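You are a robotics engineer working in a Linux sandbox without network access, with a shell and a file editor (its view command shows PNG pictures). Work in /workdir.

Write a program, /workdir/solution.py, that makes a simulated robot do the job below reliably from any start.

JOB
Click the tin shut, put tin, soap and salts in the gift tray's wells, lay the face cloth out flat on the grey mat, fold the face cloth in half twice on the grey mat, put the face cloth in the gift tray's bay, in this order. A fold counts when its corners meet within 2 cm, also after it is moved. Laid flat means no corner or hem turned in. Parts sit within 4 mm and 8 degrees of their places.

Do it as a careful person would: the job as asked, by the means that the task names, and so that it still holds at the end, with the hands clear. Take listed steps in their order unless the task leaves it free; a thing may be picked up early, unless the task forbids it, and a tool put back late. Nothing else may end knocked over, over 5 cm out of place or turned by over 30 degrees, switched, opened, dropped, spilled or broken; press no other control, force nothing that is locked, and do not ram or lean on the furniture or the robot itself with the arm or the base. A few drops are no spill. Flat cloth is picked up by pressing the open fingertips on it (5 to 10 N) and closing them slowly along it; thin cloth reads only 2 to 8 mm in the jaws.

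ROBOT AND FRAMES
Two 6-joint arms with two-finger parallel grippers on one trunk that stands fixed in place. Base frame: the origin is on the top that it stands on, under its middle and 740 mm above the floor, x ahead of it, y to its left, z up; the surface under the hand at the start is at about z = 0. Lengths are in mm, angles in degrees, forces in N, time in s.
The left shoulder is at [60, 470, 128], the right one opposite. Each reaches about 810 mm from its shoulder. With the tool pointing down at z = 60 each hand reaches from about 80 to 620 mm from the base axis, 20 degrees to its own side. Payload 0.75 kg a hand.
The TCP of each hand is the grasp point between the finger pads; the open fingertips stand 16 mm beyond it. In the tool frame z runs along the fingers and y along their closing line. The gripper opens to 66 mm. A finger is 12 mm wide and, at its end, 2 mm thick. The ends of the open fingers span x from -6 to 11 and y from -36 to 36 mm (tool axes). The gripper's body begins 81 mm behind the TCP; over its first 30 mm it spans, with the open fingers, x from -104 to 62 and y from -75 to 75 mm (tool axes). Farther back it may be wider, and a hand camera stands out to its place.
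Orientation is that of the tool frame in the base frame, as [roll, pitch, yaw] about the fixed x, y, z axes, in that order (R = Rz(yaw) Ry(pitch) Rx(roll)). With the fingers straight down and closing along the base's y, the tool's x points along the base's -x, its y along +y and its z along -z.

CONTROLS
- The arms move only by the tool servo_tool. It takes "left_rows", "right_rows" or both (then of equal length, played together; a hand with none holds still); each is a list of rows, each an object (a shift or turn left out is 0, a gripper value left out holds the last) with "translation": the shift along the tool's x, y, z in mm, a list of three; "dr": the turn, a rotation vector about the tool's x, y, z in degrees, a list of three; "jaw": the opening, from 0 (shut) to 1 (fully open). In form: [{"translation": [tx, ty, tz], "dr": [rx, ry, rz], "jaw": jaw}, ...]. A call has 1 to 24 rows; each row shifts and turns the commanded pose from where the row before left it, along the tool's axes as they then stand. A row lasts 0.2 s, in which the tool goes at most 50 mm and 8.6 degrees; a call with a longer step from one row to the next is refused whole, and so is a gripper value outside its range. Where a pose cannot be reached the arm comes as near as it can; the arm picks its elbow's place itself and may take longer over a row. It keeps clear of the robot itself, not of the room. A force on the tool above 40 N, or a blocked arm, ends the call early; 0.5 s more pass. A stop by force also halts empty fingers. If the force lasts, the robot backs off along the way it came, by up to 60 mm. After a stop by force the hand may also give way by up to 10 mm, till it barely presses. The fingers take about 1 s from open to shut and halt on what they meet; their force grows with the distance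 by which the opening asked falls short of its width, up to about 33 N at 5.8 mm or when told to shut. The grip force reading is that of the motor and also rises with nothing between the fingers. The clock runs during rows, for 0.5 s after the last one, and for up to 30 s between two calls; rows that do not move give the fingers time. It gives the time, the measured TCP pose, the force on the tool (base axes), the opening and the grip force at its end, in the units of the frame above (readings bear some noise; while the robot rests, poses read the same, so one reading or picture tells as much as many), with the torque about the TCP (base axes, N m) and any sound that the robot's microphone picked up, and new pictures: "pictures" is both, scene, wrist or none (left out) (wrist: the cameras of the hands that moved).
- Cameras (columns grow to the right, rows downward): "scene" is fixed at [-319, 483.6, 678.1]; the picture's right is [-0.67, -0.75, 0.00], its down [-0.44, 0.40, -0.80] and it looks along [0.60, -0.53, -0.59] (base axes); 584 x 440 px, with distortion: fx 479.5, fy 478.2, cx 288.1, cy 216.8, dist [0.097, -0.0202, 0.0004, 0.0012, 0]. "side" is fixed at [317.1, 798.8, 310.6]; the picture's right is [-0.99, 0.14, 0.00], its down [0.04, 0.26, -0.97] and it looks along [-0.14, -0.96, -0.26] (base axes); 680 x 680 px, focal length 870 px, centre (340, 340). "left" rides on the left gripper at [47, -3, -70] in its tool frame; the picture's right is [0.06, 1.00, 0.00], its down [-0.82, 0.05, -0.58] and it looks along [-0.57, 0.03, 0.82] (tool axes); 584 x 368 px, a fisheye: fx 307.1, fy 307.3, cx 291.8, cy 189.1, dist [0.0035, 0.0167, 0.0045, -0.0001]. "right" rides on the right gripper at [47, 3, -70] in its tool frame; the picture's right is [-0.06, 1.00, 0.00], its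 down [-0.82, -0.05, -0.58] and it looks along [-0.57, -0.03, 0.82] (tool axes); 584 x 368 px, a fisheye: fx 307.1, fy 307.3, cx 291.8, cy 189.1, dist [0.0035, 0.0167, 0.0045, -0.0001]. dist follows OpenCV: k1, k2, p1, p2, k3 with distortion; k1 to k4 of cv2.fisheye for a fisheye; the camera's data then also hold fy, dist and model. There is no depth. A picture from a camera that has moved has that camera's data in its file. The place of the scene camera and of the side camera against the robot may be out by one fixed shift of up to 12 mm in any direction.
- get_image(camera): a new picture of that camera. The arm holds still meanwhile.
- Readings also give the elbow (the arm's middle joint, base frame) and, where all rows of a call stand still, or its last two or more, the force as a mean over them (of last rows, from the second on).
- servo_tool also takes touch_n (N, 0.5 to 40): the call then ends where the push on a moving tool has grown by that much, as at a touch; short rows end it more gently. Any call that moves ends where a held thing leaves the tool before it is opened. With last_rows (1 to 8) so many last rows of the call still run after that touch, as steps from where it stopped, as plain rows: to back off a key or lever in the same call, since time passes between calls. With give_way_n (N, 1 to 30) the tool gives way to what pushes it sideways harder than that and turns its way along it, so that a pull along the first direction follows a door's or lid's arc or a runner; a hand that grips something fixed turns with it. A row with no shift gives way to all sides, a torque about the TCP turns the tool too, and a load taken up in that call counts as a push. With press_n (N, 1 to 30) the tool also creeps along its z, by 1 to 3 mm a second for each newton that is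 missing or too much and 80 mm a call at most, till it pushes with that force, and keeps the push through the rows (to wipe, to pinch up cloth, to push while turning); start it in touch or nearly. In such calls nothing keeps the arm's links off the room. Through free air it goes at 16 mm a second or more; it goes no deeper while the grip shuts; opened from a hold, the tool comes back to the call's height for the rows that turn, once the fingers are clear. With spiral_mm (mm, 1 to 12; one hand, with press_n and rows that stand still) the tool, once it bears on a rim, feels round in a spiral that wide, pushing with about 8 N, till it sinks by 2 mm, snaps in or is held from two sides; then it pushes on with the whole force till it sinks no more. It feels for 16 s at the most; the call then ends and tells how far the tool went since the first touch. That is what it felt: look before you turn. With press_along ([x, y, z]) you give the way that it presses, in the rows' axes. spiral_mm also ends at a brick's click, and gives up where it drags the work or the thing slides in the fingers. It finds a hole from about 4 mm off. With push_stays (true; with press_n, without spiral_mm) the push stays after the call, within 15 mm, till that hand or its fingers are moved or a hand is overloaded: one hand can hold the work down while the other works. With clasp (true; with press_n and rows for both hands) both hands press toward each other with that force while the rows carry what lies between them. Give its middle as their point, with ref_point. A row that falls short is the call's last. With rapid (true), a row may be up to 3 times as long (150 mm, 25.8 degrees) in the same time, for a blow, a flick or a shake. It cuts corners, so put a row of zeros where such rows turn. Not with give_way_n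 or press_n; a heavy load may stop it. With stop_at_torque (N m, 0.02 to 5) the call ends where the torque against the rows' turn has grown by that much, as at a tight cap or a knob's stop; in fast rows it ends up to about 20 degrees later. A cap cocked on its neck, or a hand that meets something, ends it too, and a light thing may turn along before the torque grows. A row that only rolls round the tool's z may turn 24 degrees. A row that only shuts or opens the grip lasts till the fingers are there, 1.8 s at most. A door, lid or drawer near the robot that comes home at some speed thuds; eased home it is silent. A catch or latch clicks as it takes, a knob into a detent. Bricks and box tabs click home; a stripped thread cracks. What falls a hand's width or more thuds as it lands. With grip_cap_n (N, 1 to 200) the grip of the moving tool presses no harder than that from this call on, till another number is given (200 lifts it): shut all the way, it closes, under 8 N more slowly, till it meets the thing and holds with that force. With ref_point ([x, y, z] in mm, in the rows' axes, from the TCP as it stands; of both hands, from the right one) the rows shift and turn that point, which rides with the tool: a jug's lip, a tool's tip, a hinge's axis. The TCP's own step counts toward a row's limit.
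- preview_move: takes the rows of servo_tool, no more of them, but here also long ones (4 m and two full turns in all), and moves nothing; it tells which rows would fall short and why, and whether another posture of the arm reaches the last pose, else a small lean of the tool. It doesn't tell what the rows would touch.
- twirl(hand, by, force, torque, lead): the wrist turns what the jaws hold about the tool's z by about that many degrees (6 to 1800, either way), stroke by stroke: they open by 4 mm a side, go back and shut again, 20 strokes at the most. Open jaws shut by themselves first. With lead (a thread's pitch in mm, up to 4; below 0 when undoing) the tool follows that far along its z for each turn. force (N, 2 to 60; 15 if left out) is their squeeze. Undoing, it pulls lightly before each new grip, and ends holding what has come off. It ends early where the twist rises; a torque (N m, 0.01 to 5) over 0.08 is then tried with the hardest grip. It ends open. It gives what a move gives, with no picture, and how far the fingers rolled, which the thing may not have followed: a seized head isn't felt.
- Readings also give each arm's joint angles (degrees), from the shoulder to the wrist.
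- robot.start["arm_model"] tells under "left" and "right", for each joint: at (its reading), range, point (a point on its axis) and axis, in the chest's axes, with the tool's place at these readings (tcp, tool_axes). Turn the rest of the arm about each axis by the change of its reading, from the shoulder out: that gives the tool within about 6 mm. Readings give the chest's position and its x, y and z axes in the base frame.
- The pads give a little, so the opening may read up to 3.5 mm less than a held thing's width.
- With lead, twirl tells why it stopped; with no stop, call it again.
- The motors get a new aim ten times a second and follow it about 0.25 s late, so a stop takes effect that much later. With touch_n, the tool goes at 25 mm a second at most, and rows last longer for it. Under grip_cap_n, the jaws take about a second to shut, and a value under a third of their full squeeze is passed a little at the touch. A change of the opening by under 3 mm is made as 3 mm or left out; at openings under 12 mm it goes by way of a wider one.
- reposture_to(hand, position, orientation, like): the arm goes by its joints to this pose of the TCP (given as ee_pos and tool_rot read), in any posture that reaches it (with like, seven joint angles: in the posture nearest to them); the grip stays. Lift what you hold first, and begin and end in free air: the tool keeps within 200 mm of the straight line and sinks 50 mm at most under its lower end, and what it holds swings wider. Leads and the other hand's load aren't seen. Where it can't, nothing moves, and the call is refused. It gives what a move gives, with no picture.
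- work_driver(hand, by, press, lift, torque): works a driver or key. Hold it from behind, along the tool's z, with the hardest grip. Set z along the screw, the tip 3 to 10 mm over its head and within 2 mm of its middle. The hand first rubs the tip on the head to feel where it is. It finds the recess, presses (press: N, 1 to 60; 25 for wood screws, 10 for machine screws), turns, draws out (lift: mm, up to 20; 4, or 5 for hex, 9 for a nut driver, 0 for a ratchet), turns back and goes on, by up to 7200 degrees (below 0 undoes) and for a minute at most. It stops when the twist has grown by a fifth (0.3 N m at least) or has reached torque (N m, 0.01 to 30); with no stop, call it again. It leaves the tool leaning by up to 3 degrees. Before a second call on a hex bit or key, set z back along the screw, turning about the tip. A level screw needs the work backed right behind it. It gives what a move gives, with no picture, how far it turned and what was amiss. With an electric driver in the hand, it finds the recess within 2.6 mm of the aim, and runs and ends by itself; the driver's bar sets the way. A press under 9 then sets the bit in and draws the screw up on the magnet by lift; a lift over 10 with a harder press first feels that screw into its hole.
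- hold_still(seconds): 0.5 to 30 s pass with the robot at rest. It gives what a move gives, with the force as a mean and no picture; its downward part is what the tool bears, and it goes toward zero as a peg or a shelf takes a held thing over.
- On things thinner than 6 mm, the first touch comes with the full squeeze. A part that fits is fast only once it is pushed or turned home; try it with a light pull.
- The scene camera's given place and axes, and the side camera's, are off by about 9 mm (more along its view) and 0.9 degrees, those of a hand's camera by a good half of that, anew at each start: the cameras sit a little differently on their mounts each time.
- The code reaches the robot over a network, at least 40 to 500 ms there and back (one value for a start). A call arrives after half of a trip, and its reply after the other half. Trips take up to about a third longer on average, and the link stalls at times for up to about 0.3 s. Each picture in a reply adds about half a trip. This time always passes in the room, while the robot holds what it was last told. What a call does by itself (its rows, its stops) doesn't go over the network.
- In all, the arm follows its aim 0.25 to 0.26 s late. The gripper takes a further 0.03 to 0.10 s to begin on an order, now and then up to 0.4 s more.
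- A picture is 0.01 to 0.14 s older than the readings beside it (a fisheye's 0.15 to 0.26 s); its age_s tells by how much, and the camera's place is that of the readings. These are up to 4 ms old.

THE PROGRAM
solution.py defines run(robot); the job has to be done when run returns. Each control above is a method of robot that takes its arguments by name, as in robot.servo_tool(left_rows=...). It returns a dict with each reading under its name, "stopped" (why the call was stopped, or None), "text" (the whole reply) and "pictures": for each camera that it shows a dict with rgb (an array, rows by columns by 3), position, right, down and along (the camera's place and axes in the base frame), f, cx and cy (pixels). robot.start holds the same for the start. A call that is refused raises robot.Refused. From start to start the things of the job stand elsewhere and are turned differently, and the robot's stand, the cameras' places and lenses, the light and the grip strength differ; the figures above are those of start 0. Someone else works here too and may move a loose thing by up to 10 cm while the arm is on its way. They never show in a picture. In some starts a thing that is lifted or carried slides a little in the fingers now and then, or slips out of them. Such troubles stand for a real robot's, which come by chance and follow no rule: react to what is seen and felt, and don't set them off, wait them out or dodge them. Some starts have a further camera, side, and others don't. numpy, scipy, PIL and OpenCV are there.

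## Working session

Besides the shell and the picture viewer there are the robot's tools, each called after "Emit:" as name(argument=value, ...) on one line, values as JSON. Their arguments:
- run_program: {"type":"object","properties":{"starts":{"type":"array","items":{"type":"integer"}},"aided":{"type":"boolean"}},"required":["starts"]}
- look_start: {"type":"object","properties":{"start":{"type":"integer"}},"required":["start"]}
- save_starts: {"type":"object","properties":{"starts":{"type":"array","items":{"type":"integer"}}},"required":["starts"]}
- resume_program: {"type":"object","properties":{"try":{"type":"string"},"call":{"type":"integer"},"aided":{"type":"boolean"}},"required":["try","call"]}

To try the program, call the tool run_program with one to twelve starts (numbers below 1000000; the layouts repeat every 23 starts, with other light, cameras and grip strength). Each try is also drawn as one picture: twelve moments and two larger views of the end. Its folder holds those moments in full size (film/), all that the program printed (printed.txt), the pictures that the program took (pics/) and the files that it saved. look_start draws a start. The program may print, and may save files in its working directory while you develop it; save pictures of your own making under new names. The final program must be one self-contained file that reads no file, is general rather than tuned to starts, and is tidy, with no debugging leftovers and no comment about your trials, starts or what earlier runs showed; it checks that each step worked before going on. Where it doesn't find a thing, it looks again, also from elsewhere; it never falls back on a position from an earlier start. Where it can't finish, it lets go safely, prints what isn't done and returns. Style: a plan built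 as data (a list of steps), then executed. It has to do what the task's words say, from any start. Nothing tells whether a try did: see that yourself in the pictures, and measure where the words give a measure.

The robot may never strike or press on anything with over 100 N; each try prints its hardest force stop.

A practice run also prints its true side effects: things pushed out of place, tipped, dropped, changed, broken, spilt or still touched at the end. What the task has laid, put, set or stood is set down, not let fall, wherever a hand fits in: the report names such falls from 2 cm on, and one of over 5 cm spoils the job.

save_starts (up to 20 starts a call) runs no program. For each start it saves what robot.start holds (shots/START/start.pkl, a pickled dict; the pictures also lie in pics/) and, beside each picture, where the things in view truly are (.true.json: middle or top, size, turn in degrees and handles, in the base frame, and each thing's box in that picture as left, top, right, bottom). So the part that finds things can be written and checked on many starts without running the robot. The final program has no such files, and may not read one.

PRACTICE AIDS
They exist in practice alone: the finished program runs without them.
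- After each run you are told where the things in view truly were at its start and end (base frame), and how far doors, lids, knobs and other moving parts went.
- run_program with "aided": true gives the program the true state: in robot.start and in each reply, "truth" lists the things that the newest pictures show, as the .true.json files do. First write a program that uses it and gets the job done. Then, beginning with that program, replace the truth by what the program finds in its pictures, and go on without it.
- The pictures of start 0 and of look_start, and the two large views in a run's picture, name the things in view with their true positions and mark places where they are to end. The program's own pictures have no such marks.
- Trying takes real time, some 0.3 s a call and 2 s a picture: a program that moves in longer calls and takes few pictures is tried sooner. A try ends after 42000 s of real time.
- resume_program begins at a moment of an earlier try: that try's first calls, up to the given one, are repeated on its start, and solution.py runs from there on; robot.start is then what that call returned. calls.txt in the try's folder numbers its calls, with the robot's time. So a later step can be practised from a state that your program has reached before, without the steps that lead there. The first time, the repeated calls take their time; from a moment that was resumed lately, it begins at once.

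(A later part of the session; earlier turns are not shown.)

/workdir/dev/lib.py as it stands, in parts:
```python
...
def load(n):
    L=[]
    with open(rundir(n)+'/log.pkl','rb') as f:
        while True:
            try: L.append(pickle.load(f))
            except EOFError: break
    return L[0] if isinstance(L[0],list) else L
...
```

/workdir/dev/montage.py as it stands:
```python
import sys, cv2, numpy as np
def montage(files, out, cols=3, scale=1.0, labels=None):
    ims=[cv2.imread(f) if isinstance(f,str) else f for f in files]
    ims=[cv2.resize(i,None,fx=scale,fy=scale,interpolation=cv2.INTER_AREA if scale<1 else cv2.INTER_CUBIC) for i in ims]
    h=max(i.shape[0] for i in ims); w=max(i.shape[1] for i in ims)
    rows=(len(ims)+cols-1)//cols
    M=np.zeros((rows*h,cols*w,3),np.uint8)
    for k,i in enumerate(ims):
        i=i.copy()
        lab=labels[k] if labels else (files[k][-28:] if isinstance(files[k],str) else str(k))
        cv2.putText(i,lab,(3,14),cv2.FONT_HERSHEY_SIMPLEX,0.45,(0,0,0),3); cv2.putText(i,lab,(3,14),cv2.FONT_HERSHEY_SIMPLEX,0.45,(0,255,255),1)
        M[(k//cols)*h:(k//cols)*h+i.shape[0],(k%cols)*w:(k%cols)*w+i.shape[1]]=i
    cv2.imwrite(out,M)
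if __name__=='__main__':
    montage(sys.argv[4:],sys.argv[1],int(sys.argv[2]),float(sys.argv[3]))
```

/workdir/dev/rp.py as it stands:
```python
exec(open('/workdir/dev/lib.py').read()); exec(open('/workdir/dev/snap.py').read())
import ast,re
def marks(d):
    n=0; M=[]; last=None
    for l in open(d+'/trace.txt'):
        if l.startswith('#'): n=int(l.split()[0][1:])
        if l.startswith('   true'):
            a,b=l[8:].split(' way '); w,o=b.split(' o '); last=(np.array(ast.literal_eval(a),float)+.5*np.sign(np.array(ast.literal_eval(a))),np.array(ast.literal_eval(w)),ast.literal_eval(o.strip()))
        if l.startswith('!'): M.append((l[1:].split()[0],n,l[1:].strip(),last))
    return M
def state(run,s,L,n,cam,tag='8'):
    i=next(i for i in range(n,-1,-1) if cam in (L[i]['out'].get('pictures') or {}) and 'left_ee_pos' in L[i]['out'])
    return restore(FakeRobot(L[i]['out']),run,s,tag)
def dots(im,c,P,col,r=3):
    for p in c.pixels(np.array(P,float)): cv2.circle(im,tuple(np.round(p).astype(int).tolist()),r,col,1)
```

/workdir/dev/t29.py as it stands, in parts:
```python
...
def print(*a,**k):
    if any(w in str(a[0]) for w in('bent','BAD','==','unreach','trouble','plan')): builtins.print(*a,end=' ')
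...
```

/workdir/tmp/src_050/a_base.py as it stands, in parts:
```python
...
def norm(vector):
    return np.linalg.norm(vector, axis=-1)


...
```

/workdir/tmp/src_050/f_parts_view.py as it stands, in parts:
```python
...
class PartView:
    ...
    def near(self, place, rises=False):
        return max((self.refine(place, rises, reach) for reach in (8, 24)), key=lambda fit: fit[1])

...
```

```bash
cd /workdir
for r in 051_start94 051_start96 051_start109 064_start140 064_start141 064_start142; do echo == $r; grep -E '^!|   cloth|   corners' runs/$r/trace.txt | awk '/plan/{print; exit} {print}' | cut -c1-190 | tail -9; done; cat dev/t36.py
```

```text
== 051_start94
   corners [(array([ 240., -453.]), 22, 2.6), (array([ 415., -293.]), -139, 2.9), (array([ 349., -530.]), 104, 4.8), (array([ 415., -411.]), -176, 5.7)]
   cloth [[348, -367, 4], [454, -283, 4], [444, -11, 3], [263, -206, 5]] 0.59 41.0
!  sheet 0.57 [214. 283. 187. 320.] 107.0 True <0.59 [135 272 266 182]>
   corners [(array([ 348., -374.]), 78, 1.8), (array([ 259., -212.]), 8, 2.6), (array([443., -14.]), -123, 2.8)]
   corners [(array([ 348., -374.]), 78, 1.8), (array([ 259., -212.]), 8, 2.6), (array([443., -14.]), -123, 2.8)]
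   cloth [[353, -292, 3], [370, -23, 4], [99, 13, 3], [80, -258, 5]] 0.99 7.0
!  sheet 0.98 [274. 277. 282. 276.] 5.0 True <0.99 [270 273 272 275]>
!  place [-13.   5.] 7 4
!  plan 41 [(16, 45, 4), (0, 45, 8)] -271,-290,3 -273,-20,4 0,1,3 4,-271,5
== 051_start96
!  draw [ 346. -185.] [88.  2.]
   cloth [[425, -332, 3], [462, -58, 4], [187, -27, 3], [152, -294, 6]] 1.0 10.0
!  sheet 0.98 [278. 278. 276. 278.] 4.8 True <1.00 [276 277 269 276]>
!  place [-91.  -3.] 6 89
!  draw [ 186. -186.] [-99.  -3.]
   cloth [[335, -333, 3], [373, -65, 4], [98, -26, 3], [61, -297, 6]] 1.0 7.0
!  sheet 0.99 [277. 276. 282. 278.] 4.6 True <1.00 [271 278 274 276]>
!  place [-1. -2.] 7 5
!  plan 68 [(36, 45, 4), (0, 45, 8)] -277,-271,3 -276,0,4 1,0,3 -1,-274,6
== 051_start109
!  draw [ 175. -246.] [-60. -53.]
   cloth [[345, -344, 3], [392, -76, 4], [123, -30, 3], [74, -301, 5]] 1.0 7.0
!  sheet 0.98 [278. 271. 283. 277.] 4.9 True <1.00 [272 273 275 274]>
!  place [-21.   4.] 7 16
!  draw [ 119. -167.] [-28.   6.]
   cloth [[329, -339, 3], [371, -75, 4], [100, -26, 3], [56, -298, 5]] 1.0 9.0
!  sheet 0.98 [275. 281. 275. 281.] 3.8 True <1.00 [267 275 276 276]>
!  place [1. 0.] 8 2
!  plan 58 [(36, 45, 8), (0, 45, 8)] -276,-272,3 -280,-5,4 -5,5,3 0,-271,5
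== 064_start140
!  draw [ 349. -133.] [82. 11.]
   cloth [[425, -285, 3], [443, -10, 4], [172, 14, 3], [150, -252, 5]] 0.99 7.0
!  sheet 0.98 [277. 281. 273. 280.] 6.4 True <0.99 [276 272 267 277]>
!  place [-84.   0.] 6 74
!  draw [ 179. -139.] [-92.   0.]
   cloth [[341, -285, 3], [372, -16, 4], [99, 23, 3], [67, -249, 5]] 1.0 7.0
!  sheet 0.99 [278. 281. 278. 279.] 5.1 True <1.00 [271 276 274 276]>
!  place [-6. -4.] 8 2
!  plan 59 [(20, 45, 4), (0, 45, 8)] -278,-275,3 -276,-4,4 0,1,3 -2,-273,5
== 064_start141
   corners [(array([ 200., -624.]), 47, 1.7), (array([ 290., -411.]), -111, 3.1), (array([ 205., -457.]), -28, 3.8), (array([ 342., -658.]), 120, 4.1)]
   cloth [[351, -393, 4], [466, -277, 4], [427, -11, 3], [202, -164, 7]] 0.8 35.0
!  sheet 0.78 [246. 282. 279. 223.] 30.8 True <0.80 [163 269 272 273]>
   corners [(array([ 211., -165.]), -14, 1.8), (array([ 359., -395.]), 83, 2.3), (array([437., -12.]), -109, 3.2)]
   corners [(array([ 211., -165.]), -14, 1.8), (array([ 359., -395.]), 83, 2.3), (array([437., -12.]), -109, 3.2)]
   cloth [[81, -316, 3], [357, -306, 4], [356, -34, 3], [81, -40, 7]] 1.0 7.0
!  sheet 0.98 [275. 278. 279. 280.] 3.9 True <1.00 [276 272 275 276]>
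!  place [-14.  -7.] 1 -6
!  plan 36 [(16, 45, 4), (0, 45, 8)] 10,-275,3 -266,-267,4 -266,5,3 9,1,7
== 064_start142
   corners [(array([ 199., -565.]), 34, 2.3), (array([ 334., -367.]), -121, 3.4)]
   cloth [[388, -379, 3], [450, -282, 4], [443, -14, 3], [216, -165, 5]] 0.72 39.0
!  sheet 0.70 [255. 289. 280. 193.] 31.7 True <0.72 [115 268 273 275]>
   corners [(array([ 382., -385.]), 98, 1.9), (array([ 212., -169.]), -13, 2.6), (array([443., -18.]), -117, 3.6)]
   corners [(array([ 382., -385.]), 98, 1.9), (array([ 212., -169.]), -13, 2.6), (array([443., -18.]), -117, 3.6)]
   cloth [[101, -318, 3], [376, -301, 4], [369, -28, 3], [94, -40, 6]] 1.0 6.0
!  sheet 0.99 [276. 279. 282. 279.] 3.1 True <1.00 [276 273 275 278]>
!  place [-18.  -9.] 2 4
!  plan 34 [(16, 45, 4), (0, 45, 8)] -6,-277,3 -281,-264,4 -278,9,3 -3,1,6
exec(open('/workdir/dev/lib.py').read())
# fixed-camera crops round the cloth at '!' tags: run:start,... tags cols scale [half]
ims=[];labs=[]; half=int(sys.argv[5]) if len(sys.argv)>5 else 110
for rs in sys.argv[1].split(','):
    run,s=rs.split(':'); d='/workdir/runs/%03d_start%s'%(int(run),s); L=load(d); n=0; marks=[]
    for l in open(d+'/trace.txt'):
        if l.startswith('#'): n=int(l.split()[0][1:])
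        if l.startswith('!'): marks.append((l[1:].split()[0],n))
    for tag in sys.argv[2].split(','):
        name,_,k=tag.partition(':')
        try: n=[n for t,n in marks if t==name][int(k or 0)]
        except IndexError: ims.append(np.zeros((300,400,3),np.uint8)); labs.append(rs+' -'); continue
        i=next(i for i in range(n,-1,-1) if L[i]['name']=='get_image'); o=L[i]['out']; pic=list(o['pictures'].values())[0]; c=Camera(pic)
        t=truth(o,'face cloth'); p=np.array(t['centre'],float) if t else np.array([200,-100,10.]); x,y=c.pixels(p); r=half*c.focal[0]/norm(p-c.place[:3,3])
        M=np.array([[200/r,0,200-x*200/r],[0,200/r,150-y*200/r]]); ims.append(cv2.warpAffine(bgr(c.rgb),M,(400,300),flags=cv2.INTER_CUBIC)); labs.append('%s #%d %s'%(rs,i,tag))
montage(ims,'/workdir/tmp/m1.png',int(sys.argv[3]),float(sys.argv[4]),labs)
```

```bash
cd /workdir && for r in 051_start96 051_start109 064_start140; do echo == $r; grep -E '^!|   cloth|   corners' runs/$r/trace.txt | awk '/plan/{exit} /corners/{f=1} f{print}' | sed 's/array//g; s/\.\([],]\)/\1/g' | cut -c1-150 | head -7; done; echo; for d in runs/050_* runs/051_* runs/064_*; do s=${d#*start}; echo -n "$s/$((s%23)) "; grep -E '^   cloth' $d/trace.txt | head -1 | cut -c10-100 | tr -d '\n'; echo -n " n="; awk '/^!  plan/{exit} /^!  sheet/{n++} END{printf n}' $d/trace.txt; grep -m1 '^!  plan' $d/trace.txt | cut -c8-40; done | sort -t/ -k2 -n
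```

```text
== 051_start96
   corners [(([ 200, -568]), 34, 2.1), (([ 335, -370]), -122, 3.3), (([ 242, -403]), -40, 4.3)]
   cloth [[340, -308, 4], [434, -272, 3], [439, -9, 3], [230, -186, 5]] 0.6 45.0
!  sheet 0.57 [191. 283. 219. 205] 14.5 True <0.60 [101 263 274 164]>
   corners [(([ 228, -190]), -5, 2.3), (([439, -16]), -114, 3.1)]
   corners [(([ 228, -190]), -5, 2.3), (([439, -16]), -114, 3.1)]
   cloth [[356, -339, 3], [365, -103, 4], [98, -40, 3], [81, -311, 6]] 0.94 35.0
!  sheet 0.93 [260. 268. 285. 282] 16.0 True <0.94 [236 274 272 276]>
== 051_start109
   corners [(([ 226, -638]), 49, 2.5), (([ 255, -421]), -99, 2.8), (([ 376, -639]), 139, 3.4), (([ 188, -491]), 5, 5.7)]
   cloth [[349, -332, 3], [429, -287, 4], [432, -24, 3], [223, -201, 4]] 0.59 48.0
!  sheet 0.58 [258. 289. 214. 166] 52.2 True <0.59 [ 92 263 274 182]>
   corners [(([ 226, -201]), -4, 2.6), (([ 374, -356]), 92, 3.4), (([436, -20]), -109, 3.6), (([ 420, -327]), 142, 5.9)]
   corners [(([ 226, -201]), -4, 2.6), (([ 374, -356]), 92, 3.4), (([436, -20]), -109, 3.6), (([ 420, -327]), 142, 5.9)]
   cloth [[351, -350, 3], [366, -113, 4], [101, -42, 3], [78, -313, 5]] 0.94 35.0
!  sheet 0.93 [262. 268. 283. 283] 15.6 True <0.94 [237 274 272 276]>
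== 064_start140
   corners [(([ 243, -452]), 23, 2.7), (([ 416, -294]), -139, 2.9), (([ 417, -411]), -173, 4.8)]
   cloth [[326, -371, 4], [468, -281, 4], [443, -10, 3], [261, -206, 5]] 0.62 36.0
!  sheet 0.60 [289. 230. 259. 209] 51.3 True <0.62 [168 272 267 177]>
   corners [(([ 258, -213]), 6, 2.2), (([443, -12]), -122, 4.2)]
   corners [(([ 258, -213]), 6, 2.2), (([443, -12]), -122, 4.2)]
   cloth [[354, -297, 3], [371, -27, 4], [100, 10, 3], [81, -261, 5]] 0.99 7.0
!  sheet 0.96 [274. 274. 277. 273] 4.8 True <0.99 [271 274 272 275]>

138/0 [[367, -396, 3], [443, -304, 4], [439, -33, 3], [206, -175, 5]] 0.73 38.0 n=2 37 [(12, 45, 4), (0, 45, 8)] 4,-
69/0 [[329, -409, 4], [465, -302, 4], [434, -32, 3], [199, -168, 5]] 0.81 37.0 n=2 34 [(12, 45, 4), (0, 45, 8)] 9,-
93/1 [[369, -373, 3], [423, -280, 4], [449, -10, 3], [215, -148, 6]] 0.67 38.0 n=2 37 [(4, 45, 4), (8, 45, 8)] -8,-
140/2 [[326, -371, 4], [468, -281, 4], [443, -10, 3], [261, -206, 5]] 0.62 36.0 n=4 59 [(20, 45, 4), (0, 45, 8)] -27
94/2 [[348, -367, 4], [454, -283, 4], [444, -11, 3], [263, -206, 5]] 0.59 41.0 n=2 41 [(16, 45, 4), (0, 45, 8)] -27
141/3 [[351, -393, 4], [466, -277, 4], [427, -11, 3], [202, -164, 7]] 0.8 35.0 n=2 36 [(16, 45, 4), (0, 45, 8)] 10,
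72/3 [[381, -384, 3], [450, -278, 4], [423, -11, 3], [205, -174, 7]] 0.74 38.0 n=4 39 [(12, 45, 4), (0, 45, 8)] 13,
142/4 [[388, -379, 3], [450, -282, 4], [443, -14, 3], [216, -165, 5]] 0.72 39.0 n=2 34 [(16, 45, 4), (0, 45, 8)] -6,
96/4 [[340, -308, 4], [434, -272, 3], [439, -9, 3], [230, -186, 5]] 0.6 45.0 n=5 68 [(36, 45, 4), (0, 45, 8)] -27
74/5  n=75/6 [[315, -331, 3], [406, -282, 4], [443, -16, 3], [200, -145, 4]] 0.66 41.0 n=877/8 [[355, -379, 3], [427, -287, 4], [438, -16, 3], [201, -153, 5]] 0.72 40.0 n=2 35 [(8, 45, 4), (4, 45, 8)] 4,-2
74/5 [[291, -239, 3], [382, -215, 3], [437, 39, 3], [203, -102, 6]] 0.58 48.0 n=5 41 [(4, 45, 4), (8, 45, 8)] -9,-
144/6 [[318, -328, 3], [406, -281, 4], [446, -16, 3], [203, -143, 4]] 0.65 41.0 n=3 38 [(4, 45, 4), (8, 45, 4)] -4,-
75/6 [[316, -330, 3], [406, -283, 4], [443, -18, 3], [201, -146, 4]] 0.65 41.0 n=4 61 [(16, 45, 4), (0, 45, 8)] -8,
145/7 [[402, -381, 3], [448, -290, 4], [443, -18, 3], [222, -174, 5]] 0.69 39.0 n=2 39 [(16, 45, 4), (0, 45, 8)] -7,
99/7 [[403, -381, 3], [449, -290, 4], [446, -17, 3], [224, -172, 5]] 0.69 38.0 n=2 32 [(16, 45, 4), (0, 45, 8)] -4,
147/9 [[383, -387, 3], [451, -291, 4], [440, -20, 3], [213, -171, 6]] 0.73 39.0 n=2 33 [(16, 45, 4), (0, 45, 8)] 0,-
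148/10 [[337, -363, 3], [422, -281, 4], [440, -12, 3], [202, -149, 5]] 0.7 40.0 n=2 38 [(4, 45, 4), (8, 45, 8)] -2,-
79/10 [[354, -370, 3], [424, -278, 4], [440, -9, 3], [200, -143, 5]] 0.73 40.0 n=2 39 [(8, 45, 4), (4, 45, 8)] -6,-
149/11 [[367, -393, 3], [424, -294, 4], [434, -30, 3], [204, -177, 5]] 0.7 43.0 n=2 33 [(16, 45, 4), (0, 45, 8)] 0,-
80/11 [[369, -390, 3], [425, -290, 4], [430, -26, 3], [203, -178, 5]] 0.7 43.0 n=2 34 [(16, 45, 4), (0, 45, 8)] 5,-
104/12 [[378, -388, 3], [472, -273, 4], [433, -8, 3], [211, -167, 5]] 0.79 30.0 n=2 32 [(16, 45, 4), (0, 45, 8)] 3,-
150/12 [[383, -385, 3], [471, -272, 4], [431, -7, 3], [212, -169, 5]] 0.78 32.0 n=2 33 [(16, 45, 4), (0, 45, 8)] 1,-
151/13 [[338, -395, 4], [460, -284, 4], [434, -15, 3], [200, -157, 4]] 0.81 30.0 n=2 36 [(16, 45, 4), (0, 45, 8)] -3,
82/13 [[355, -388, 3], [453, -281, 4], [431, -12, 3], [199, -160, 4]] 0.78 34.0 n=2 33 [(16, 45, 4), (0, 45, 8)] -1,
106/14 [[332, -337, 3], [415, -277, 4], [434, -12, 3], [207, -167, 4]] 0.63 48.0 n=3 39 [(4, 45, 4), (8, 45, 8)] -1,-
83/14 [[332, -344, 3], [416, -279, 4], [437, -13, 3], [209, -165, 4]] 0.63 47.0 n=5 38 [(12, 45, 4), (0, 45, 8)] 0,-
107/15 [[384, -376, 3], [440, -278, 4], [433, -9, 3], [209, -165, 7]] 0.72 40.0 n=2 35 [(4, 45, 4), (8, 45, 8)] 0,-2
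154/16 [[387, -380, 3], [456, -272, 4], [431, -6, 3], [213, -168, 4]] 0.74 40.0 n=2 36 [(8, 45, 4), (4, 45, 8)] 1,-2
85/16 [[396, -376, 3], [450, -272, 4], [430, -7, 3], [214, -173, 4]] 0.72 42.0 n=2 35 [(4, 45, 4), (8, 45, 8)] 0,-2
109/17 [[349, -332, 3], [429, -287, 4], [432, -24, 3], [223, -201, 4]] 0.59 48.0 n=4 58 [(36, 45, 8), (0, 45, 8)] -27
87/18 [[351, -381, 3], [430, -288, 4], [439, -17, 3], [202, -152, 7]] 0.73 39.0 n=2 36 [(8, 45, 4), (4, 45, 8)] 9,-2
88/19  n=101/9 [[382, -389, 3], [453, -292, 4], [443, -20, 3], [216, -171, 6]] 0.73 39.0 n=2 32 [(16, 45, 4), (0, 45, 4)] 0,-
88/19 [[383, -388, 3], [453, -288, 4], [435, -19, 3], [210, -175, 4]] 0.75 39.0 n=3 90 [(12, 45, 4), (4, 45, 8)] -1,
```

```bash
cd /workdir && cat > dev/t58.py <<'E'
# things that jump between two sightings while no hand is near them
exec(open('/workdir/dev/lib.py').read())
for run in map(int,sys.argv[1:]):
  for d in sorted(glob.glob('/workdir/runs/%03d_*'%run)):
    L=load(d); last={}; near={}; out=[]
    for i,r in enumerate(L):
        o=r['out']
        if not isinstance(o,dict): continue
        for n,(p,_) in last.items():
            for h in('left','right'):
                if h+'_ee_pos' in o:
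                    e=np.array(o[h+'_ee_pos']); big=n in('face cloth','gift tray')
                    if e[2]<(50 if big else 70) and norm(e[:2]-p[:2])<(260 if big else 50): near[n]=True
        for t in o.get('truth',[]):
            n=t['name']; p=t.get('centre') or t.get('middle') or t.get('top')
            if p is None: continue
            p=np.array(p,float)
            if n in last and norm(p[:2]-last[n][0][:2])>12 and not near.get(n): out.append('%s #%d-%d %s'%(n,last[n][1],i,(p-last[n][0]).round()))
            last[n]=(p,i); near[n]=False
    out=[x for x in out if 'well' not in x and 'bay' not in x]
    if out: print(d.split('/')[-1],out[:4])
print(list(last))
E
python3 dev/t58.py 35 42 50 51 2>&1 | cut -c1-260
```

```text
035_start23 ['tin lid #26-27 [ -22. -110.   48.]', 'tin lid #33-34 [ 26. 113.  -7.]', 'tin lid #45-46 [ -19. -106.   48.]', 'scrub tin #71-72 [-37. -86.  33.]']
035_start24 ['tin lid #26-27 [-70. -30.  44.]', 'tin lid #27-28 [-25.  31.   5.]', 'scrub tin #46-47 [-95.  -9.  29.]', 'tin lid #46-47 [-95.  -9.  30.]']
035_start26 ['tin lid #22-23 [120. -39.  46.]', 'tin lid #23-24 [-23.  30.   5.]', 'scrub tin #42-43 [95.  6. 30.]', 'tin lid #42-43 [95.  6. 31.]']
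035_start28 ['tin lid #30-31 [-60. -48.  46.]', 'tin lid #31-32 [-31.  23.   3.]', 'scrub tin #50-51 [-86. -37.  29.]', 'tin lid #50-51 [-86. -38.  29.]']
035_start29 ['tin lid #29-30 [  46. -117.   49.]', 'scrub tin #49-50 [ 32. -91.  30.]', 'tin lid #49-50 [ 32. -91.  31.]', 'soap bar #70-71 [  65. -180.   31.]']
035_start30 ['tin lid #22-23 [  48. -118.   48.]', 'tin lid #23-24 [-37.  25.  -2.]', 'scrub tin #42-43 [ 25. -89.  31.]', 'tin lid #42-43 [ 25. -89.  31.]']
035_start31 ['tin lid #29-30 [-49.  36.  44.]', 'tin lid #30-31 [-17.  38.   5.]', 'scrub tin #49-50 [-77.  63.  30.]', 'tin lid #49-50 [-77.  63.  30.]']
035_start32 ['tin lid #22-23 [105. -89.  48.]', 'tin lid #23-24 [-35.  22.   1.]', 'scrub tin #42-43 [ 79. -55.  31.]', 'tin lid #42-43 [ 78. -55.  32.]']
035_start34 ['tin lid #25-26 [73. 39. 49.]', 'tin lid #26-27 [-14.  37.  -1.]', 'scrub tin #45-46 [43. 81. 32.]', 'tin lid #45-46 [44. 81. 32.]']
035_start35 ['tin lid #22-23 [107.  -9.  47.]', 'tin lid #23-24 [-10.  34.   0.]', 'scrub tin #42-43 [85. 39. 30.]', 'tin lid #42-43 [85. 39. 30.]']
035_start36 ['tin lid #22-23 [-40.  40.  47.]', 'tin lid #23-24 [-23.  34.   1.]', 'scrub tin #42-43 [-71.  62.  33.]', 'tin lid #42-43 [-71.  62.  32.]']
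035_start42 ['tin lid #25-26 [-71. -69.  48.]', 'tin lid #26-27 [-18.  33.   0.]', 'scrub tin #45-46 [-80. -50.  33.]', 'tin lid #45-46 [-80. -50.  32.]']
042_start46 ['tin lid #26-27 [ -20. -112.   47.]', 'tin lid #33-34 [ 26. 111.  -8.]', 'tin lid #46-47 [ -22. -106.   46.]', 'tin lid #53-54 [ 22. 109.  -5.]']
042_start47 ['tin lid #29-30 [-67. -28.  35.]', 'tin lid #30-31 [-29.  31.  12.]', 'scrub tin #49-50 [-91. -13.  30.]', 'tin lid #49-50 [-91. -13.  30.]']
042_start49 ['tin lid #22-23 [117. -38.  46.]', 'tin lid #23-24 [-19.  27.   4.]', 'scrub tin #42-43 [92.  9. 31.]', 'tin lid #42-43 [92.  9. 31.]']
042_start51 ['tin lid #37-38 [-63. -52.  46.]', 'tin lid #38-39 [-30.  27.   2.]', 'scrub tin #57-58 [-87. -39.  30.]', 'tin lid #57-58 [-87. -39.  30.]']
042_start52 ['tin lid #29-30 [  50. -117.   48.]', 'scrub tin #49-50 [ 30. -89.  32.]', 'tin lid #49-50 [ 30. -89.  32.]', 'soap bar #64-65 [  66. -180.   31.]']
042_start53 ['tin lid #25-26 [  40. -127.   48.]', 'tin lid #26-27 [-29.  31.  -2.]', 'scrub tin #45-46 [ 21. -89.  30.]', 'tin lid #45-46 [ 21. -89.  30.]']
042_start54 ['tin lid #29-30 [-52.  34.  44.]', 'tin lid #30-31 [-13.  38.   4.]', 'scrub tin #50-51 [-74.  63.  32.]', 'tin lid #50-51 [-74.  63.  32.]']
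042_start55 ['tin lid #22-23 [ 97. -96.  49.]', 'scrub tin #42-43 [ 81. -52.  31.]', 'tin lid #42-43 [ 81. -52.  32.]', 'soap bar #57-58 [ 161. -107.   32.]']
042_start57 ['tin lid #22-23 [70. 39. 48.]', 'tin lid #23-24 [-11.  37.  -1.]', 'scrub tin #42-43 [45. 83. 32.]', 'tin lid #42-43 [46. 83. 31.]']
042_start58 ['tin lid #22-23 [109.  -9.  48.]', 'tin lid #23-24 [-12.  35.   1.]', 'scrub tin #42-43 [85. 41. 33.]', 'tin lid #42-43 [85. 40. 33.]']
042_start59 ['tin lid #22-23 [-41.  40.  48.]', 'tin lid #23-24 [-20.  35.   1.]', 'scrub tin #42-43 [-73.  61.  33.]', 'tin lid #42-43 [-73.  61.  33.]']
042_start65 ['tin lid #25-26 [-66. -74.  48.]', 'tin lid #26-27 [-22.  39.   1.]', 'scrub tin #45-46 [-80. -51.  32.]', 'tin lid #45-46 [-80. -51.  33.]']
050_start69 ['tin lid #26-27 [ -21. -111.   48.]', 'scrub tin #46-47 [-40. -88.  31.]', 'tin lid #46-47 [-40. -88.  31.]', 'soap bar #61-62 [ -41. -149.   18.]']
050_start72 ['tin lid #22-23 [120. -38.  46.]', 'tin lid #23-24 [-24.  29.   4.]', 'scrub tin #42-43 [91.  5. 30.]', 'tin lid #42-43 [91.  6. 31.]']
050_start75 ['tin lid #29-30 [  48. -119.   49.]', 'scrub tin #49-50 [ 29. -89.  31.]', 'tin lid #49-50 [ 29. -89.  32.]', 'soap bar #64-65 [  67. -179.   29.]']
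050_start77 ['tin lid #29-30 [-51.  36.  44.]', 'tin lid #30-31 [-13.  36.   3.]', 'scrub tin #50-51 [-75.  65.  30.]', 'tin lid #50-51 [-75.  65.  30.]']
050_start79 ['tin lid #30-31 [30. 60. 48.]', 'tin lid #31-32 [-15.  37.   0.]', 'scrub tin #50-51 [-2. 96. 30.]', 'tin lid #50-51 [-3. 96. 31.]']
050_start80 ['tin lid #23-24 [67. 40. 47.]', 'tin lid #24-25 [-8. 38.  2.]', 'scrub tin #43-44 [43. 82. 32.]', 'tin lid #43-44 [43. 82. 32.]']
050_start82 ['tin lid #22-23 [-47.  38.  46.]', 'tin lid #23-24 [-17.  37.   2.]', 'scrub tin #42-43 [-71.  62.  32.]', 'tin lid #42-43 [-71.  62.  33.]']
050_start83 ['tin lid #27-28 [ -15. -102.   49.]', 'scrub tin #47-48 [-38. -89.  32.]', 'tin lid #47-48 [-38. -89.  33.]', 'soap bar #71-72 [ -69. -175.   26.]']
050_start85 ['tin lid #25-26 [116. -51.  49.]', 'tin lid #26-27 [-21.  34.  -2.]', 'scrub tin #45-46 [93. -5. 31.]', 'tin lid #45-46 [93. -5. 31.]']
050_start87 ['tin lid #25-26 [-71. -34.  44.]', 'tin lid #26-27 [-27.  28.   5.]', 'scrub tin #45-46 [-92. -19.  29.]', 'tin lid #45-46 [-92. -19.  30.]']
050_start88 ['tin lid #33-34 [-66. -70.  47.]', 'scrub tin #53-54 [-81. -47.  30.]', 'tin lid #53-54 [-81. -47.  30.]', 'soap bar #68-69 [-157. -107.   31.]']
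051_start101 ['tin lid #22-23 [103. -92.  48.]', 'tin lid #23-24 [-34.  24.   0.]', 'scrub tin #42-43 [ 80. -53.  30.]', 'tin lid #42-43 [ 80. -53.  31.]']
051_start104 ['tin lid #22-23 [103. -11.  49.]', 'tin lid #23-24 [-9. 36.  0.]', 'scrub tin #42-43 [87. 41. 32.]', 'tin lid #42-43 [87. 41. 32.]']
051_start106 ['tin lid #26-27 [ -22. -107.   47.]', 'scrub tin #46-47 [-37. -88.  30.]', 'tin lid #46-47 [-37. -88.  31.]', 'soap bar #61-62 [ -71. -177.   30.]']
051_start107 ['tin lid #26-27 [-52.  29.  43.]', 'tin lid #27-28 [-19.  38.   7.]', 'scrub tin #46-47 [-79.  54.  29.]', 'tin lid #46-47 [-79.  54.  30.]']
051_start109 ['tin lid #26-27 [ -43. -103.   47.]', 'tin lid #33-34 [-24.  32.   1.]', 'scrub tin #52-53 [-57. -77.  31.]', 'tin lid #52-53 [-57. -77.  31.]']
051_start74 ['tin lid #26-27 [-59. -49.  46.]', 'tin lid #27-28 [-34.  25.   2.]', 'scrub tin #46-47 [-88. -40.  29.]', 'tin lid #46-47 [-88. -39.  29.]']
051_start75 ['tin lid #26-27 [  47. -118.   47.]', 'scrub tin #46-47 [ 32. -91.  31.]', 'tin lid #46-47 [ 32. -91.  31.]', 'soap bar #61-62 [  68. -180.   33.]']
051_start88 ['tin lid #28-29 [-67. -71.  48.]', 'tin lid #29-30 [-21.  36.  -1.]', 'scrub tin #48-49 [-81. -48.  32.]', 'tin lid #48-49 [-81. -48.  32.]']
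051_start93 ['tin lid #26-27 [-72. -30.  46.]', 'tin lid #27-28 [-24.  32.   2.]', 'scrub tin #46-47 [-98. -14.  31.]', 'tin lid #46-47 [-98. -14.  31.]']
051_start94 ['tin lid #25-26 [-29.  50.  47.]', 'tin lid #26-27 [-22.  32.   3.]', 'scrub tin #45-46 [-62.  71.  33.]', 'tin lid #45-46 [-62.  71.  34.]']
051_start96 ['tin lid #25-26 [104. -30.  49.]', 'tin lid #26-27 [-8. 39.  0.]', 'scrub tin #45-46 [90. 22. 33.]', 'tin lid #45-46 [90. 22. 32.]']
051_start99 ['tin lid #25-26 [  43. -121.   47.]', 'tin lid #26-27 [-32.  25.   0.]', 'scrub tin #45-46 [ 23. -92.  33.]', 'tin lid #45-46 [ 23. -92.  33.]']
['scrub tin', 'soap bar', 'bath salt tube', 'tin lid', 'face cloth', 'grey mat', "gift tray's bay", 'gift tray', 'cotton bud pot', 'jar candle', 'body gel board', 'blender board']
```

```bash
cd /workdir && cat src/g_packer.py
```

```text
# ---------------------------------------------------------------- handling tin, lid, soap and salts

class Hold:
    """A part in the jaws: its frame in the tool's, and how the camera saw it when it was taken."""

    def __init__(self, part, local, seen):
        self.part, self.local, self.seen = part, local, seen

    def pose(self, foot, yaw):
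        """The hand's pose that has the part's foot at this point."""
        pose = stance(foot, foot[2], yaw)
        pose[:3] += foot - (tool_frame(pose) @ self.local)[:3, 3]
        return pose


class Packer:
    """The left hand's work with the small parts."""

    VIEWS = ((270, 60, -5), (270, -60, -5), (330, 150, -15), (330, -130, -15), (400, 0, -25), (400, 120, -30))

    def __init__(self, world):
        self.world, self.rig, self.arm = world, world.rig, world.rig.left
        self.places = {}
        self.seated = set()

    # ------------------------------------------------------------ seeing

    def ground(self, point):
        """The height of what a part would stand on at a point; None far from the tray."""
        local = carry(inverse(self.world.tray), raised(point, 0))
        if outside_box(local, (0, 0), TRAY_SIZE) > 0:
            return 0.0 if norm(local) < 350 and norm(point[:2]) > 65 else None
        return BAY_FLOOR if outside_box(local, BAY_CENTRE, BAY_SIZE) < 0 else TRAY_TOP

    def well(self, part):
        centre, depth = WELLS[part]
        return self.world.tray @ flat_frame(*centre, 0, TRAY_TOP - depth)

    def picture(self, hold=None, search=False):
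        """The newest picture; the tray's place is brought up to date from it."""
        camera = self.world.camera(self.arm)
        places = dict(self.places)
        if hold:
            places[hold.part] = self.arm.true_tool() @ hold.local
        hidden = sum(cover(camera, carry(place, part.bulk)) for part, place in places.items()) > 0
        self.tray_seen = self.world.follow_tray(camera, hidden, search)
        self.places.update({part: self.well(part) for part in self.seated})
        return camera

    def spot(self, part, camera, hold=None, least=0.55):
        """Update a part's place from a picture if it shows better than `least`; its score then, else 0."""
        view = PartView(part, camera)
        if hold:
            view.clear &= ~ndimage.binary_dilation(hold.part.colour(camera.rgb) > 0.3, iterations=3)
        place, score = view.near(self.places[part]) if part in self.places else (None, 0.0)
        if score < 0.8:
            elsewhere = view.search(self.ground)
            place, score = elsewhere if elsewhere[1] > score + 0.12 else (place, score)
        print("   spot", part.name, "%.2f" % score, None if place is None else carry(inverse(self.world.tray), place[:3, 3]))  # DEBUG
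        if score <= least:
            return 0.0
        self.places[part] = place
        return score

    def find(self, *parts):
        """Look over the tray, from further places if need be, till all these parts have shown well."""
        scores = dict.fromkeys(parts, 0.55)
        for distance, twist, tilt in self.VIEWS:
            if self.world.look(self.arm, carry(self.world.tray, raised(BAY_CENTRE, 0)), distance, twist, tilt):
                camera = self.picture(search=True)
                for part in {*self.places, *parts} - self.seated if self.tray_seen else ():
                    least = scores.get(part, 0.8)
                    scores[part] = self.spot(part, camera, least=min(least, 0.85)) or least
                if min(scores.values()) >= 0.8:
                    return
        missing = [part.name for part in parts if scores[part] == 0.55]
        if missing:
            raise Trouble(" and ".join(missing) + " could not be found")

    def in_jaws(self, part, local):
        """Where the newest picture shows the held part in the tool's frame, or None."""
        camera = Camera(self.rig.reply["pictures"][self.arm.side])
        camera.place = self.arm.mount
        seen, score = PartView(part, camera).near(local, rises=True)
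        print("   in jaws", "%.2f" % score, seen[:3, 3] - local[:3, 3], self.arm.gap)  # DEBUG
        return seen if score > 0.5 and self.arm.gap > part.width - 6 else None

    # ------------------------------------------------------------ planning

    def finger_room(self, part, pose, opening):
        """How far the opened fingers stay from the other parts and from the tray's walls."""
        fingers = pose[:2] + np.outer([-1, 1], across(heading(pose[3]))) * (opening / 2 + 3)
        room = [norm(fingers - place[:2, 3]).min() - other.radius - 6 - 0.3 * (place[2, 3] + other.height - pose[2])
                for other, place in self.places.items()
                if other is not part and place[2, 3] + other.height > pose[2] - 3
                and norm(place[:2, 3] - pose[:2]) > 15]
        if pose[2] < TRAY_TOP + 1.5:
            local = carry(inverse(self.world.tray), raised(fingers, 0))
            walls = np.maximum(-outside_box(local, BAY_CENTRE, BAY_SIZE), outside_box(local, (0, 0), TRAY_SIZE))
            room.append(walls.min() - 7)
        return min(room + [10.0])

    def best_stance(self, part, place, opening, goal=None):
        """The hand's pose for a part at `place` that also suits `goal`; a round part is not turned on the way."""
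        goal = place if goal is None else goal
        spin = 0 if part.round else wrap(bearing(goal[:, 1]) - bearing(place[:, 1]), 180)
        over_walls = np.clip(TRAY_TOP + 2 - place[2, 3], part.grip_height, max(part.height - 8, part.grip_height))
        choices = []
        for more in range(0, 360, 15 if part.round else 180):
            yaw = self.arm.facing(place[:2, 3], bearing(place[:, 1]) + more)
            for height in {part.grip_height, over_walls}:
                first, last = (stance(spot[:2, 3], spot[2, 3] + height, yaw + turned)
                               for spot, turned in ((place, 0), (goal, spin)))
                room = min(self.finger_room(part, first, opening), self.finger_room(part, last, part.width + 12))
                choices.append((abs(yaw + spin / 2 - self.arm.outward(first)) / 60 + height / 4 - room, first, last))
        for _, first, last in sorted(choices, key=lambda choice: choice[0]):
            if self.world.can_stand(self.arm, first, 20) and self.world.can_stand(self.arm, last, 20):
                return first
        if goal is place:
            raise Trouble(part.name + " is out of reach")
        return self.best_stance(part, place, opening)

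    def route(self, hold, start, end):
        """A path of poses that keeps the held part and the fingers clear of the other parts."""
        foot = min((tool_frame(pose) @ hold.local)[2, 3] for pose in (start, end))
        tall = [(other, place) for other, place in self.places.items() if place[2, 3] + other.height > foot - 4]
        reach = max(hold.part.radius, hold.part.width / 2 + 12) + 5
        for side in sorted(range(-120, 121, 20), key=abs):
            middle = shifted((start + end) / 2, across(unit(end[:2] - start[:2])) * side)
            if self.world.can_stand(self.arm, middle) and all(
                    distance_to_leg(place[:2, 3], a[:2], b[:2]) > other.radius + reach
                    for other, place in tall for a, b in ((start, middle), (middle, end))):
                return [start, middle, end]
        rise = max([place[2, 3] + other.height + 8 - foot for other, place in tall] + [0])
        return [shifted(start, up=rise), shifted(end, up=rise), end]

    def free_spot(self, part):
        """The place in the bay that is farthest from its walls and from the other parts."""
        def room(place):
            walls = -outside_box(carry(inverse(self.world.tray), place[:3, 3]), BAY_CENTRE, BAY_SIZE)
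            return min([walls] + [norm(other[:2, 3] - place[:2, 3]) - 30
                                  for key, other in self.places.items() if key is not part])
        return max((self.world.tray @ flat_frame(BAY_CENTRE[0] + x, BAY_CENTRE[1] + y, 0, BAY_FLOOR)
                    for x in range(-50, 51, 25) for y in range(-50, 51, 25)), key=room)

    # ------------------------------------------------------------ acting

    def rise(self, jaw=None):
        pose = self.arm.goal
        self.rig.go(self.arm, shifted(pose, up=max(95 - pose[2], 30)), speed=120, jaw=jaw)

    def pick(self, part, goal=None):
        """Take a part after two close looks at it; None if it is not where it was or is not held."""
        arm, opening = self.arm, min(part.width + 20, FULL_GAP)
        grasp = self.best_stance(part, self.places[part], opening, goal)
        top = self.places[part][2, 3] + part.height
        hover = shifted(grasp, heading(grasp[3]) * (-35 if part is SALTS else 0), max(85, top + 25) - grasp[2])
        self.world.travel(arm, hover, height=95, jaw=FULL_GAP, rest=2, pictures="wrist")
        for close in (False, True):
            before = self.places[part]
            if (not self.spot(part, self.picture(), least=0.4)
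                    or norm((self.places[part] - before)[:2, 3]) > (4 if close else 15)):
                self.rise()
                return None
            place = self.places[part]
            grasp[:2] = place[:2, 3]
            if not part.round:
                grasp[3] += wrap(bearing(place[:, 1]) - grasp[3], 180)
            if not close:
                self.rig.go(arm, shifted(grasp, up=top + 9 - grasp[2]), speed=90, rest=2, pictures="wrist")
        self.rig.lower(arm, grasp, (10, 4.5, 0), jaw=opening)
        self.rig.stay([arm], 3, jaw=0, pictures="wrist")
        local = inverse(arm.true_tool()) @ flat_frame(*place[:2, 3], arm.pose()[3] + 90, place[2, 3])
        local[1, 3] = 0
        seen = self.in_jaws(part, local)
        if seen is None:
            self.let_go(part)
            return None
        del self.places[part]
        return Hold(part, seen if norm((seen - local)[:3, 3]) > 6 else local, seen)

    def let_go(self, part):
        self.rig.stay([self.arm], jaw=min(part.width + 12, FULL_GAP))
        self.rise()

    def bring(self, hold, place, rim, aside=0.0):
        """Carry the held part over `place`, or `aside` of it, a little above `rim`; False if it is lost."""
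        arm, part, now = self.arm, hold.part, self.arm.goal
        yaw = now[3] + (0 if part.round else wrap(bearing(place[:, 1]) - now[3], 180))
        seated = hold.pose(place[:3, 3], yaw)
        if not self.world.can_stand(arm, seated) or self.finger_room(part, seated, part.width + 12) < 0:
            yaw = self.best_stance(part, place, part.width + 12)[3]
        point = place[:2, 3] + heading(yaw) * aside
        tops = [other[2, 3] + key.height - 6 for key, other in self.places.items()
                if aside and norm(other[:2, 3] - point) < key.radius + part.radius + 15]
        end = hold.pose(raised(point, max(rim, TRAY_TOP, *tops) + 14), yaw)
        start = shifted(now, up=max(end[2] - now[2], 0))
        return self.rig.go(arm, start, *self.route(hold, start, end), speed=90, rest=2, pictures="wrist")

    def slide(self, hold):
        """Allow for what the part has slid in the jaws; how far it slid, or None if it is gone."""
        seen = self.in_jaws(hold.part, hold.seen) if self.arm.side in self.rig.reply["pictures"] else None
        if seen is None:
            return None
        slid = (seen - hold.seen)[:3, 3] * [1, 0, 1]
        if norm(slid) > 1.2:
            hold.local, hold.seen = frame(slid) @ hold.local, seen
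        return norm(slid)

    def feel_in(self, hold, place, rim):
        """Lower the part into a seat, circling lightly on its rim; True if it got down to `place`."""
        arm = self.arm
        yaw = arm.goal[3] + (0 if hold.part.round else wrap(bearing(place[:, 1]) - arm.goal[3], 180))
        mouth, depth = hold.pose(raised(place[:2, 3], rim), yaw), rim - place[2, 3]
        circles = [shifted(mouth, heading(45 * k) * (1.2 + 0.11 * k), -2 - 0.09 * k) for k in range(16)]
        if not (self.rig.lower(arm, mouth, (9.5, 5.5, 2)) and self.rig.play(
                {arm: [mouth] + [shifted(mouth, up=-2)] * 2 + circles + [shifted(mouth, up=-5)] * 3})):
            return False
        print("   felt", arm.pose() - mouth, arm.force)  # DEBUG
        if arm.pose()[2] > mouth[2] - 2.2:
            return False
        mouth[:2] = (mouth[:2] + arm.pose()[:2]) / 2
        self.rig.lower(arm, mouth, (-depth,))
        print("   down", arm.pose() - mouth, arm.force)  # DEBUG
        return arm.pose()[2] < mouth[2] - depth + 2.5

    def set_down(self, hold):
        """Put the held part back on the bay's floor."""
        place = self.free_spot(hold.part)
        if self.bring(hold, place, TRAY_TOP) and self.slide(hold) is not None:
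            self.rig.lower(self.arm, hold.pose(place[:3, 3], self.arm.goal[3]), (6, -1))
        self.places[hold.part] = place
        self.let_go(hold.part)

    def seat(self, part):
        """The frame that a part is to get to, and the height of the rim round it."""
        if part is LID:
            tin = self.places[TIN]
            return tin @ frame([0, 0, TIN.height - 6.5]), tin[2, 3] + TIN.height
        return self.well(part), TRAY_TOP

    def deliver(self, part):
        """Carry a part into its seat, which is looked at once more on the way, and let it go."""
        hold = self.pick(part, self.seat(part)[0])
        if hold is None:
            return False
        touched = False
        for _ in range(4):
            place, rim = self.seat(part)
            self.bring(hold, place, rim, 40 if part is LID else 0)
            slid = self.slide(hold)
            if slid is None:
                self.rise(jaw=FULL_GAP)
                return False
            camera = self.picture(hold, search=True)
            if not (self.spot(TIN, camera, hold) if part is LID else self.tray_seen) or (touched and slid > 2.5):
                break
            if norm((self.seat(part)[0] - place)[:2, 3]) > 10:
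                continue
            place, rim = self.seat(part)
            if part is LID and not (self.bring(hold, place, rim) and self.slide(hold) is not None):
                continue
            if self.feel_in(hold, place, rim):
                self.let_go(part)
                if part is not LID:
                    self.places[part] = place
                return True
            touched = True
        self.set_down(hold)
        return False

    # ------------------------------------------------------------ the steps

    def press_lid(self):
        """Press the lid home with shut fingers, harder till it snaps."""
        arm, place = self.arm, self.places[SHUT_TIN]
        touch = stance(place[:2, 3], place[2, 3] + SHUT_TIN.height + 2, arm.goal[3])
        self.world.travel(arm, shifted(touch, up=25), jaw=0, rest=4)
        self.rig.lower(arm, touch, (8, 2))
        snaps = self.rig.snaps
        for force in (14, 30):
            if self.rig.snaps == snaps:
                self.rig.stay([arm], 12, press_n=force)
        self.rise()

    def shut_tin(self):
        self.find(TIN, LID, SOAP, SALTS)
        for _ in range(5):
            snaps = self.rig.snaps
            if self.deliver(LID):
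                self.places[SHUT_TIN] = self.places.pop(TIN)
                if self.rig.snaps == snaps:
                    self.press_lid()
                if self.rig.snaps > snaps:
                    return
                self.places[TIN] = self.places.pop(SHUT_TIN)
                self.places[LID] = self.places[TIN] @ frame([0, 0, TIN.height - 4])
                hold = self.pick(LID)
                if hold:
                    self.set_down(hold)
            self.find(TIN, LID)
        raise Trouble("the tin did not click shut")

    def sits_in_well(self, part):
        """Whether a close look shows the part down in its well."""
        for _ in range(2):
            pose = self.best_stance(part, self.well(part), 0)
            self.world.travel(self.arm, stance(pose[:2] - heading(pose[3]) * 30, 100, pose[3]), height=100,
                              jaw=FULL_GAP, rest=2, pictures="wrist")
            before = self.world.tray
            camera = self.picture(search=True)
            if norm((self.world.tray - before)[:2, 3]) < 10:
                break
        place, score = PartView(part.sunk(WELLS[part][1]), camera).near(self.well(part), rises=True)
        off = inverse(self.well(part)) @ place
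        print("!  sits", part.name, "%.2f" % score, off[:3, 3], "%.1f" % bearing(off[:, 0]))  # DEBUG
        return score > 0.55 and norm(off[:2, 3]) < 5 and off[2, 3] < 0.65 * WELLS[part][1]

    def find_tray(self):
        for distance, twist, tilt in self.VIEWS:
            if self.world.look(self.arm, self.world.tray[:2, 3], distance + 40, twist, tilt):
                self.picture(search=True)
                if self.tray_seen:
                    return
        raise Trouble("the gift tray could not be found")

    def wall_grip(self, shift):
        """A pose astride the bay's wall, as nearly in line with the tray's middle and the shift as may be."""
        tray, half = self.world.tray, np.array(TRAY_SIZE) / 2 - 3
        spots = [((side * half[0], y), 90) for side in (-1, 1) for y in range(-115, 11, 25)]
        spots += [((x, -half[1]), 0) for x in range(-75, 76, 25)]
        spots = [(carry(tray, raised(local, 0))[:2], bearing(tray[:, 0]) + yaw) for local, yaw in spots]
        for point, yaw in sorted(spots, key=lambda spot: abs((spot[0] - tray[:2, 3]) @ across(shift))):
            pose = stance(point, BAY_FLOOR + 7, self.arm.facing(point, yaw, 180))
            if all(self.world.can_stand(self.arm, shifted(pose, share * shift), 30) for share in (0, 1)):
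                return pose
        raise Trouble("the gift tray's wall is out of reach")

    def slide_tray(self, point):
        """Slide the tray by its wall till its middle is at that point."""
        for _ in range(4):
            self.find_tray()
            shift = point - self.world.tray[:2, 3]
            print("!  tray off", shift, "%.1f" % bearing(self.world.tray[:, 0]))  # DEBUG
            if norm(shift) < 12:
                return
            pose = self.wall_grip(shift)
            self.world.travel(self.arm, shifted(pose, up=45), jaw=26, rest=3)
            if self.rig.lower(self.arm, pose, (18, 0)):
                self.rig.stay([self.arm], 3, jaw=0)
                if self.arm.gap > 2 and self.rig.go(self.arm, shifted(pose, shift + unit(shift) * 9), speed=50):
                    self.world.places[TRAY] = frame(raised(shift, 0)) @ self.world.tray
                self.rig.stay([self.arm], 2, jaw=24)
            self.rise()
        raise Trouble("the gift tray would not slide")

    def fill_well(self, part):
        for attempt in range(6):
            if attempt or part not in self.places:
                self.find(part)
            over_well = norm((self.places[part] - self.well(part))[:2, 3]) < 8
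            if over_well and self.sits_in_well(part) or self.deliver(part) and self.sits_in_well(part):
                self.seated.add(part)
                return
            print("! again", part.name)  # DEBUG
        raise Trouble(part.name + " did not go into the well")
```

```bash
cd /workdir && sed -i 's/norm(p\[:2\]-last\[n\]\[0\]\[:2\])>12 and not near.get(n)/norm(p[:2]-last[n][0][:2])>12 and not near.get(n) and abs(p[2]-last[n][0][2])<1.5 and not (p[2]>50)/' dev/t58.py && python3 dev/t58.py 35 42 50 51 64 2>&1 | cut -c1-200 | head -30
```

```text
035_start31 ['scrub tin #93-94 [ -5. 114.   0.]', 'soap bar #93-94 [ -5. 114.   0.]', 'bath salt tube #93-94 [ -6. 115.   0.]', 'tin lid #93-94 [ -5. 114.   1.]']
042_start49 ['scrub tin #72-73 [-154.   50.    0.]', 'bath salt tube #72-73 [-152.   47.    0.]', 'tin lid #72-73 [-154.   50.    0.]', 'gift tray #72-73 [-152.   47.    0.]']
042_start51 ['face cloth #127-128 [ -82. -133.    0.]', 'face cloth #136-137 [45. 72. -1.]']
042_start52 ['face cloth #116-117 [ 83. -79.  -1.]', 'face cloth #125-126 [-92. 121.   0.]']
042_start54 ['scrub tin #94-95 [  9. 133.   0.]', 'soap bar #94-95 [ 11. 134.   0.]', 'bath salt tube #94-95 [  9. 133.   0.]', 'tin lid #94-95 [  9. 133.   0.]']
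050_start72 ['face cloth #119-120 [100.  83.   0.]']
050_start77 ['scrub tin #94-95 [ -6. 154.   0.]', 'soap bar #94-95 [ -7. 155.   0.]', 'bath salt tube #94-95 [ -8. 155.   0.]', 'tin lid #94-95 [ -6. 154.   0.]']
050_start80 ['pot lid #87-87 [  0. -70.   0.]', 'pot lid #87-88 [ 0. 70.  0.]', 'pot lid #88-88 [  0. -70.   0.]', 'pot lid #88-95 [ 0. 70.  0.]']
050_start83 ['scrub tin #101-102 [ 2. 26.  0.]', 'soap bar #101-102 [ 3. 25.  0.]', 'bath salt tube #101-102 [ 2. 25.  0.]', 'tin lid #101-102 [ 2. 26.  0.]']
050_start88 ['soap bar #69-70 [167.  36.  -1.]', 'soap bar #101-102 [169.  38.  -1.]']
051_start101 ['soap bar #57-58 [ 57. -12.   0.]']
051_start104 ['soap bar #57-58 [70. 76.  0.]']
051_start106 ['scrub tin #91-92 [-1. 26.  0.]', 'soap bar #91-92 [ 0. 26.  0.]', 'bath salt tube #91-92 [-2. 27.  0.]', 'tin lid #91-92 [-1. 26.  0.]']
051_start107 ['scrub tin #94-95 [  0. 140.   0.]', 'soap bar #94-95 [  3. 140.   0.]', 'bath salt tube #94-95 [  2. 140.   0.]', 'tin lid #94-95 [  0. 140.   0.]']
051_start109 ['scrub tin #97-98 [ 3. 93.  0.]', 'soap bar #97-98 [ 2. 90.  0.]', 'bath salt tube #97-98 [ 0. 92.  0.]', 'tin lid #97-98 [ 3. 93.  0.]']
051_start74 ['face cloth #116-117 [ -67. -120.    0.]', 'face cloth #125-126 [51. 86. -1.]']
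051_start96 ['face cloth #114-115 [107. 105.  -1.]', 'face cloth #122-123 [-101.  -91.    0.]']
064_start147 ['pot lid #20-20 [75.  0.  0.]', 'pot lid #20-21 [-75.   0.   0.]', 'pot lid #21-21 [75.  0.  0.]', 'pot lid #21-32 [-75.   0.   0.]']
['scrub tin', 'soap bar', 'bath salt tube', 'tin lid', 'face cloth', 'grey mat', "gift tray's bay", 'gift tray', 'cotton bud pot', 'jar candle']
```

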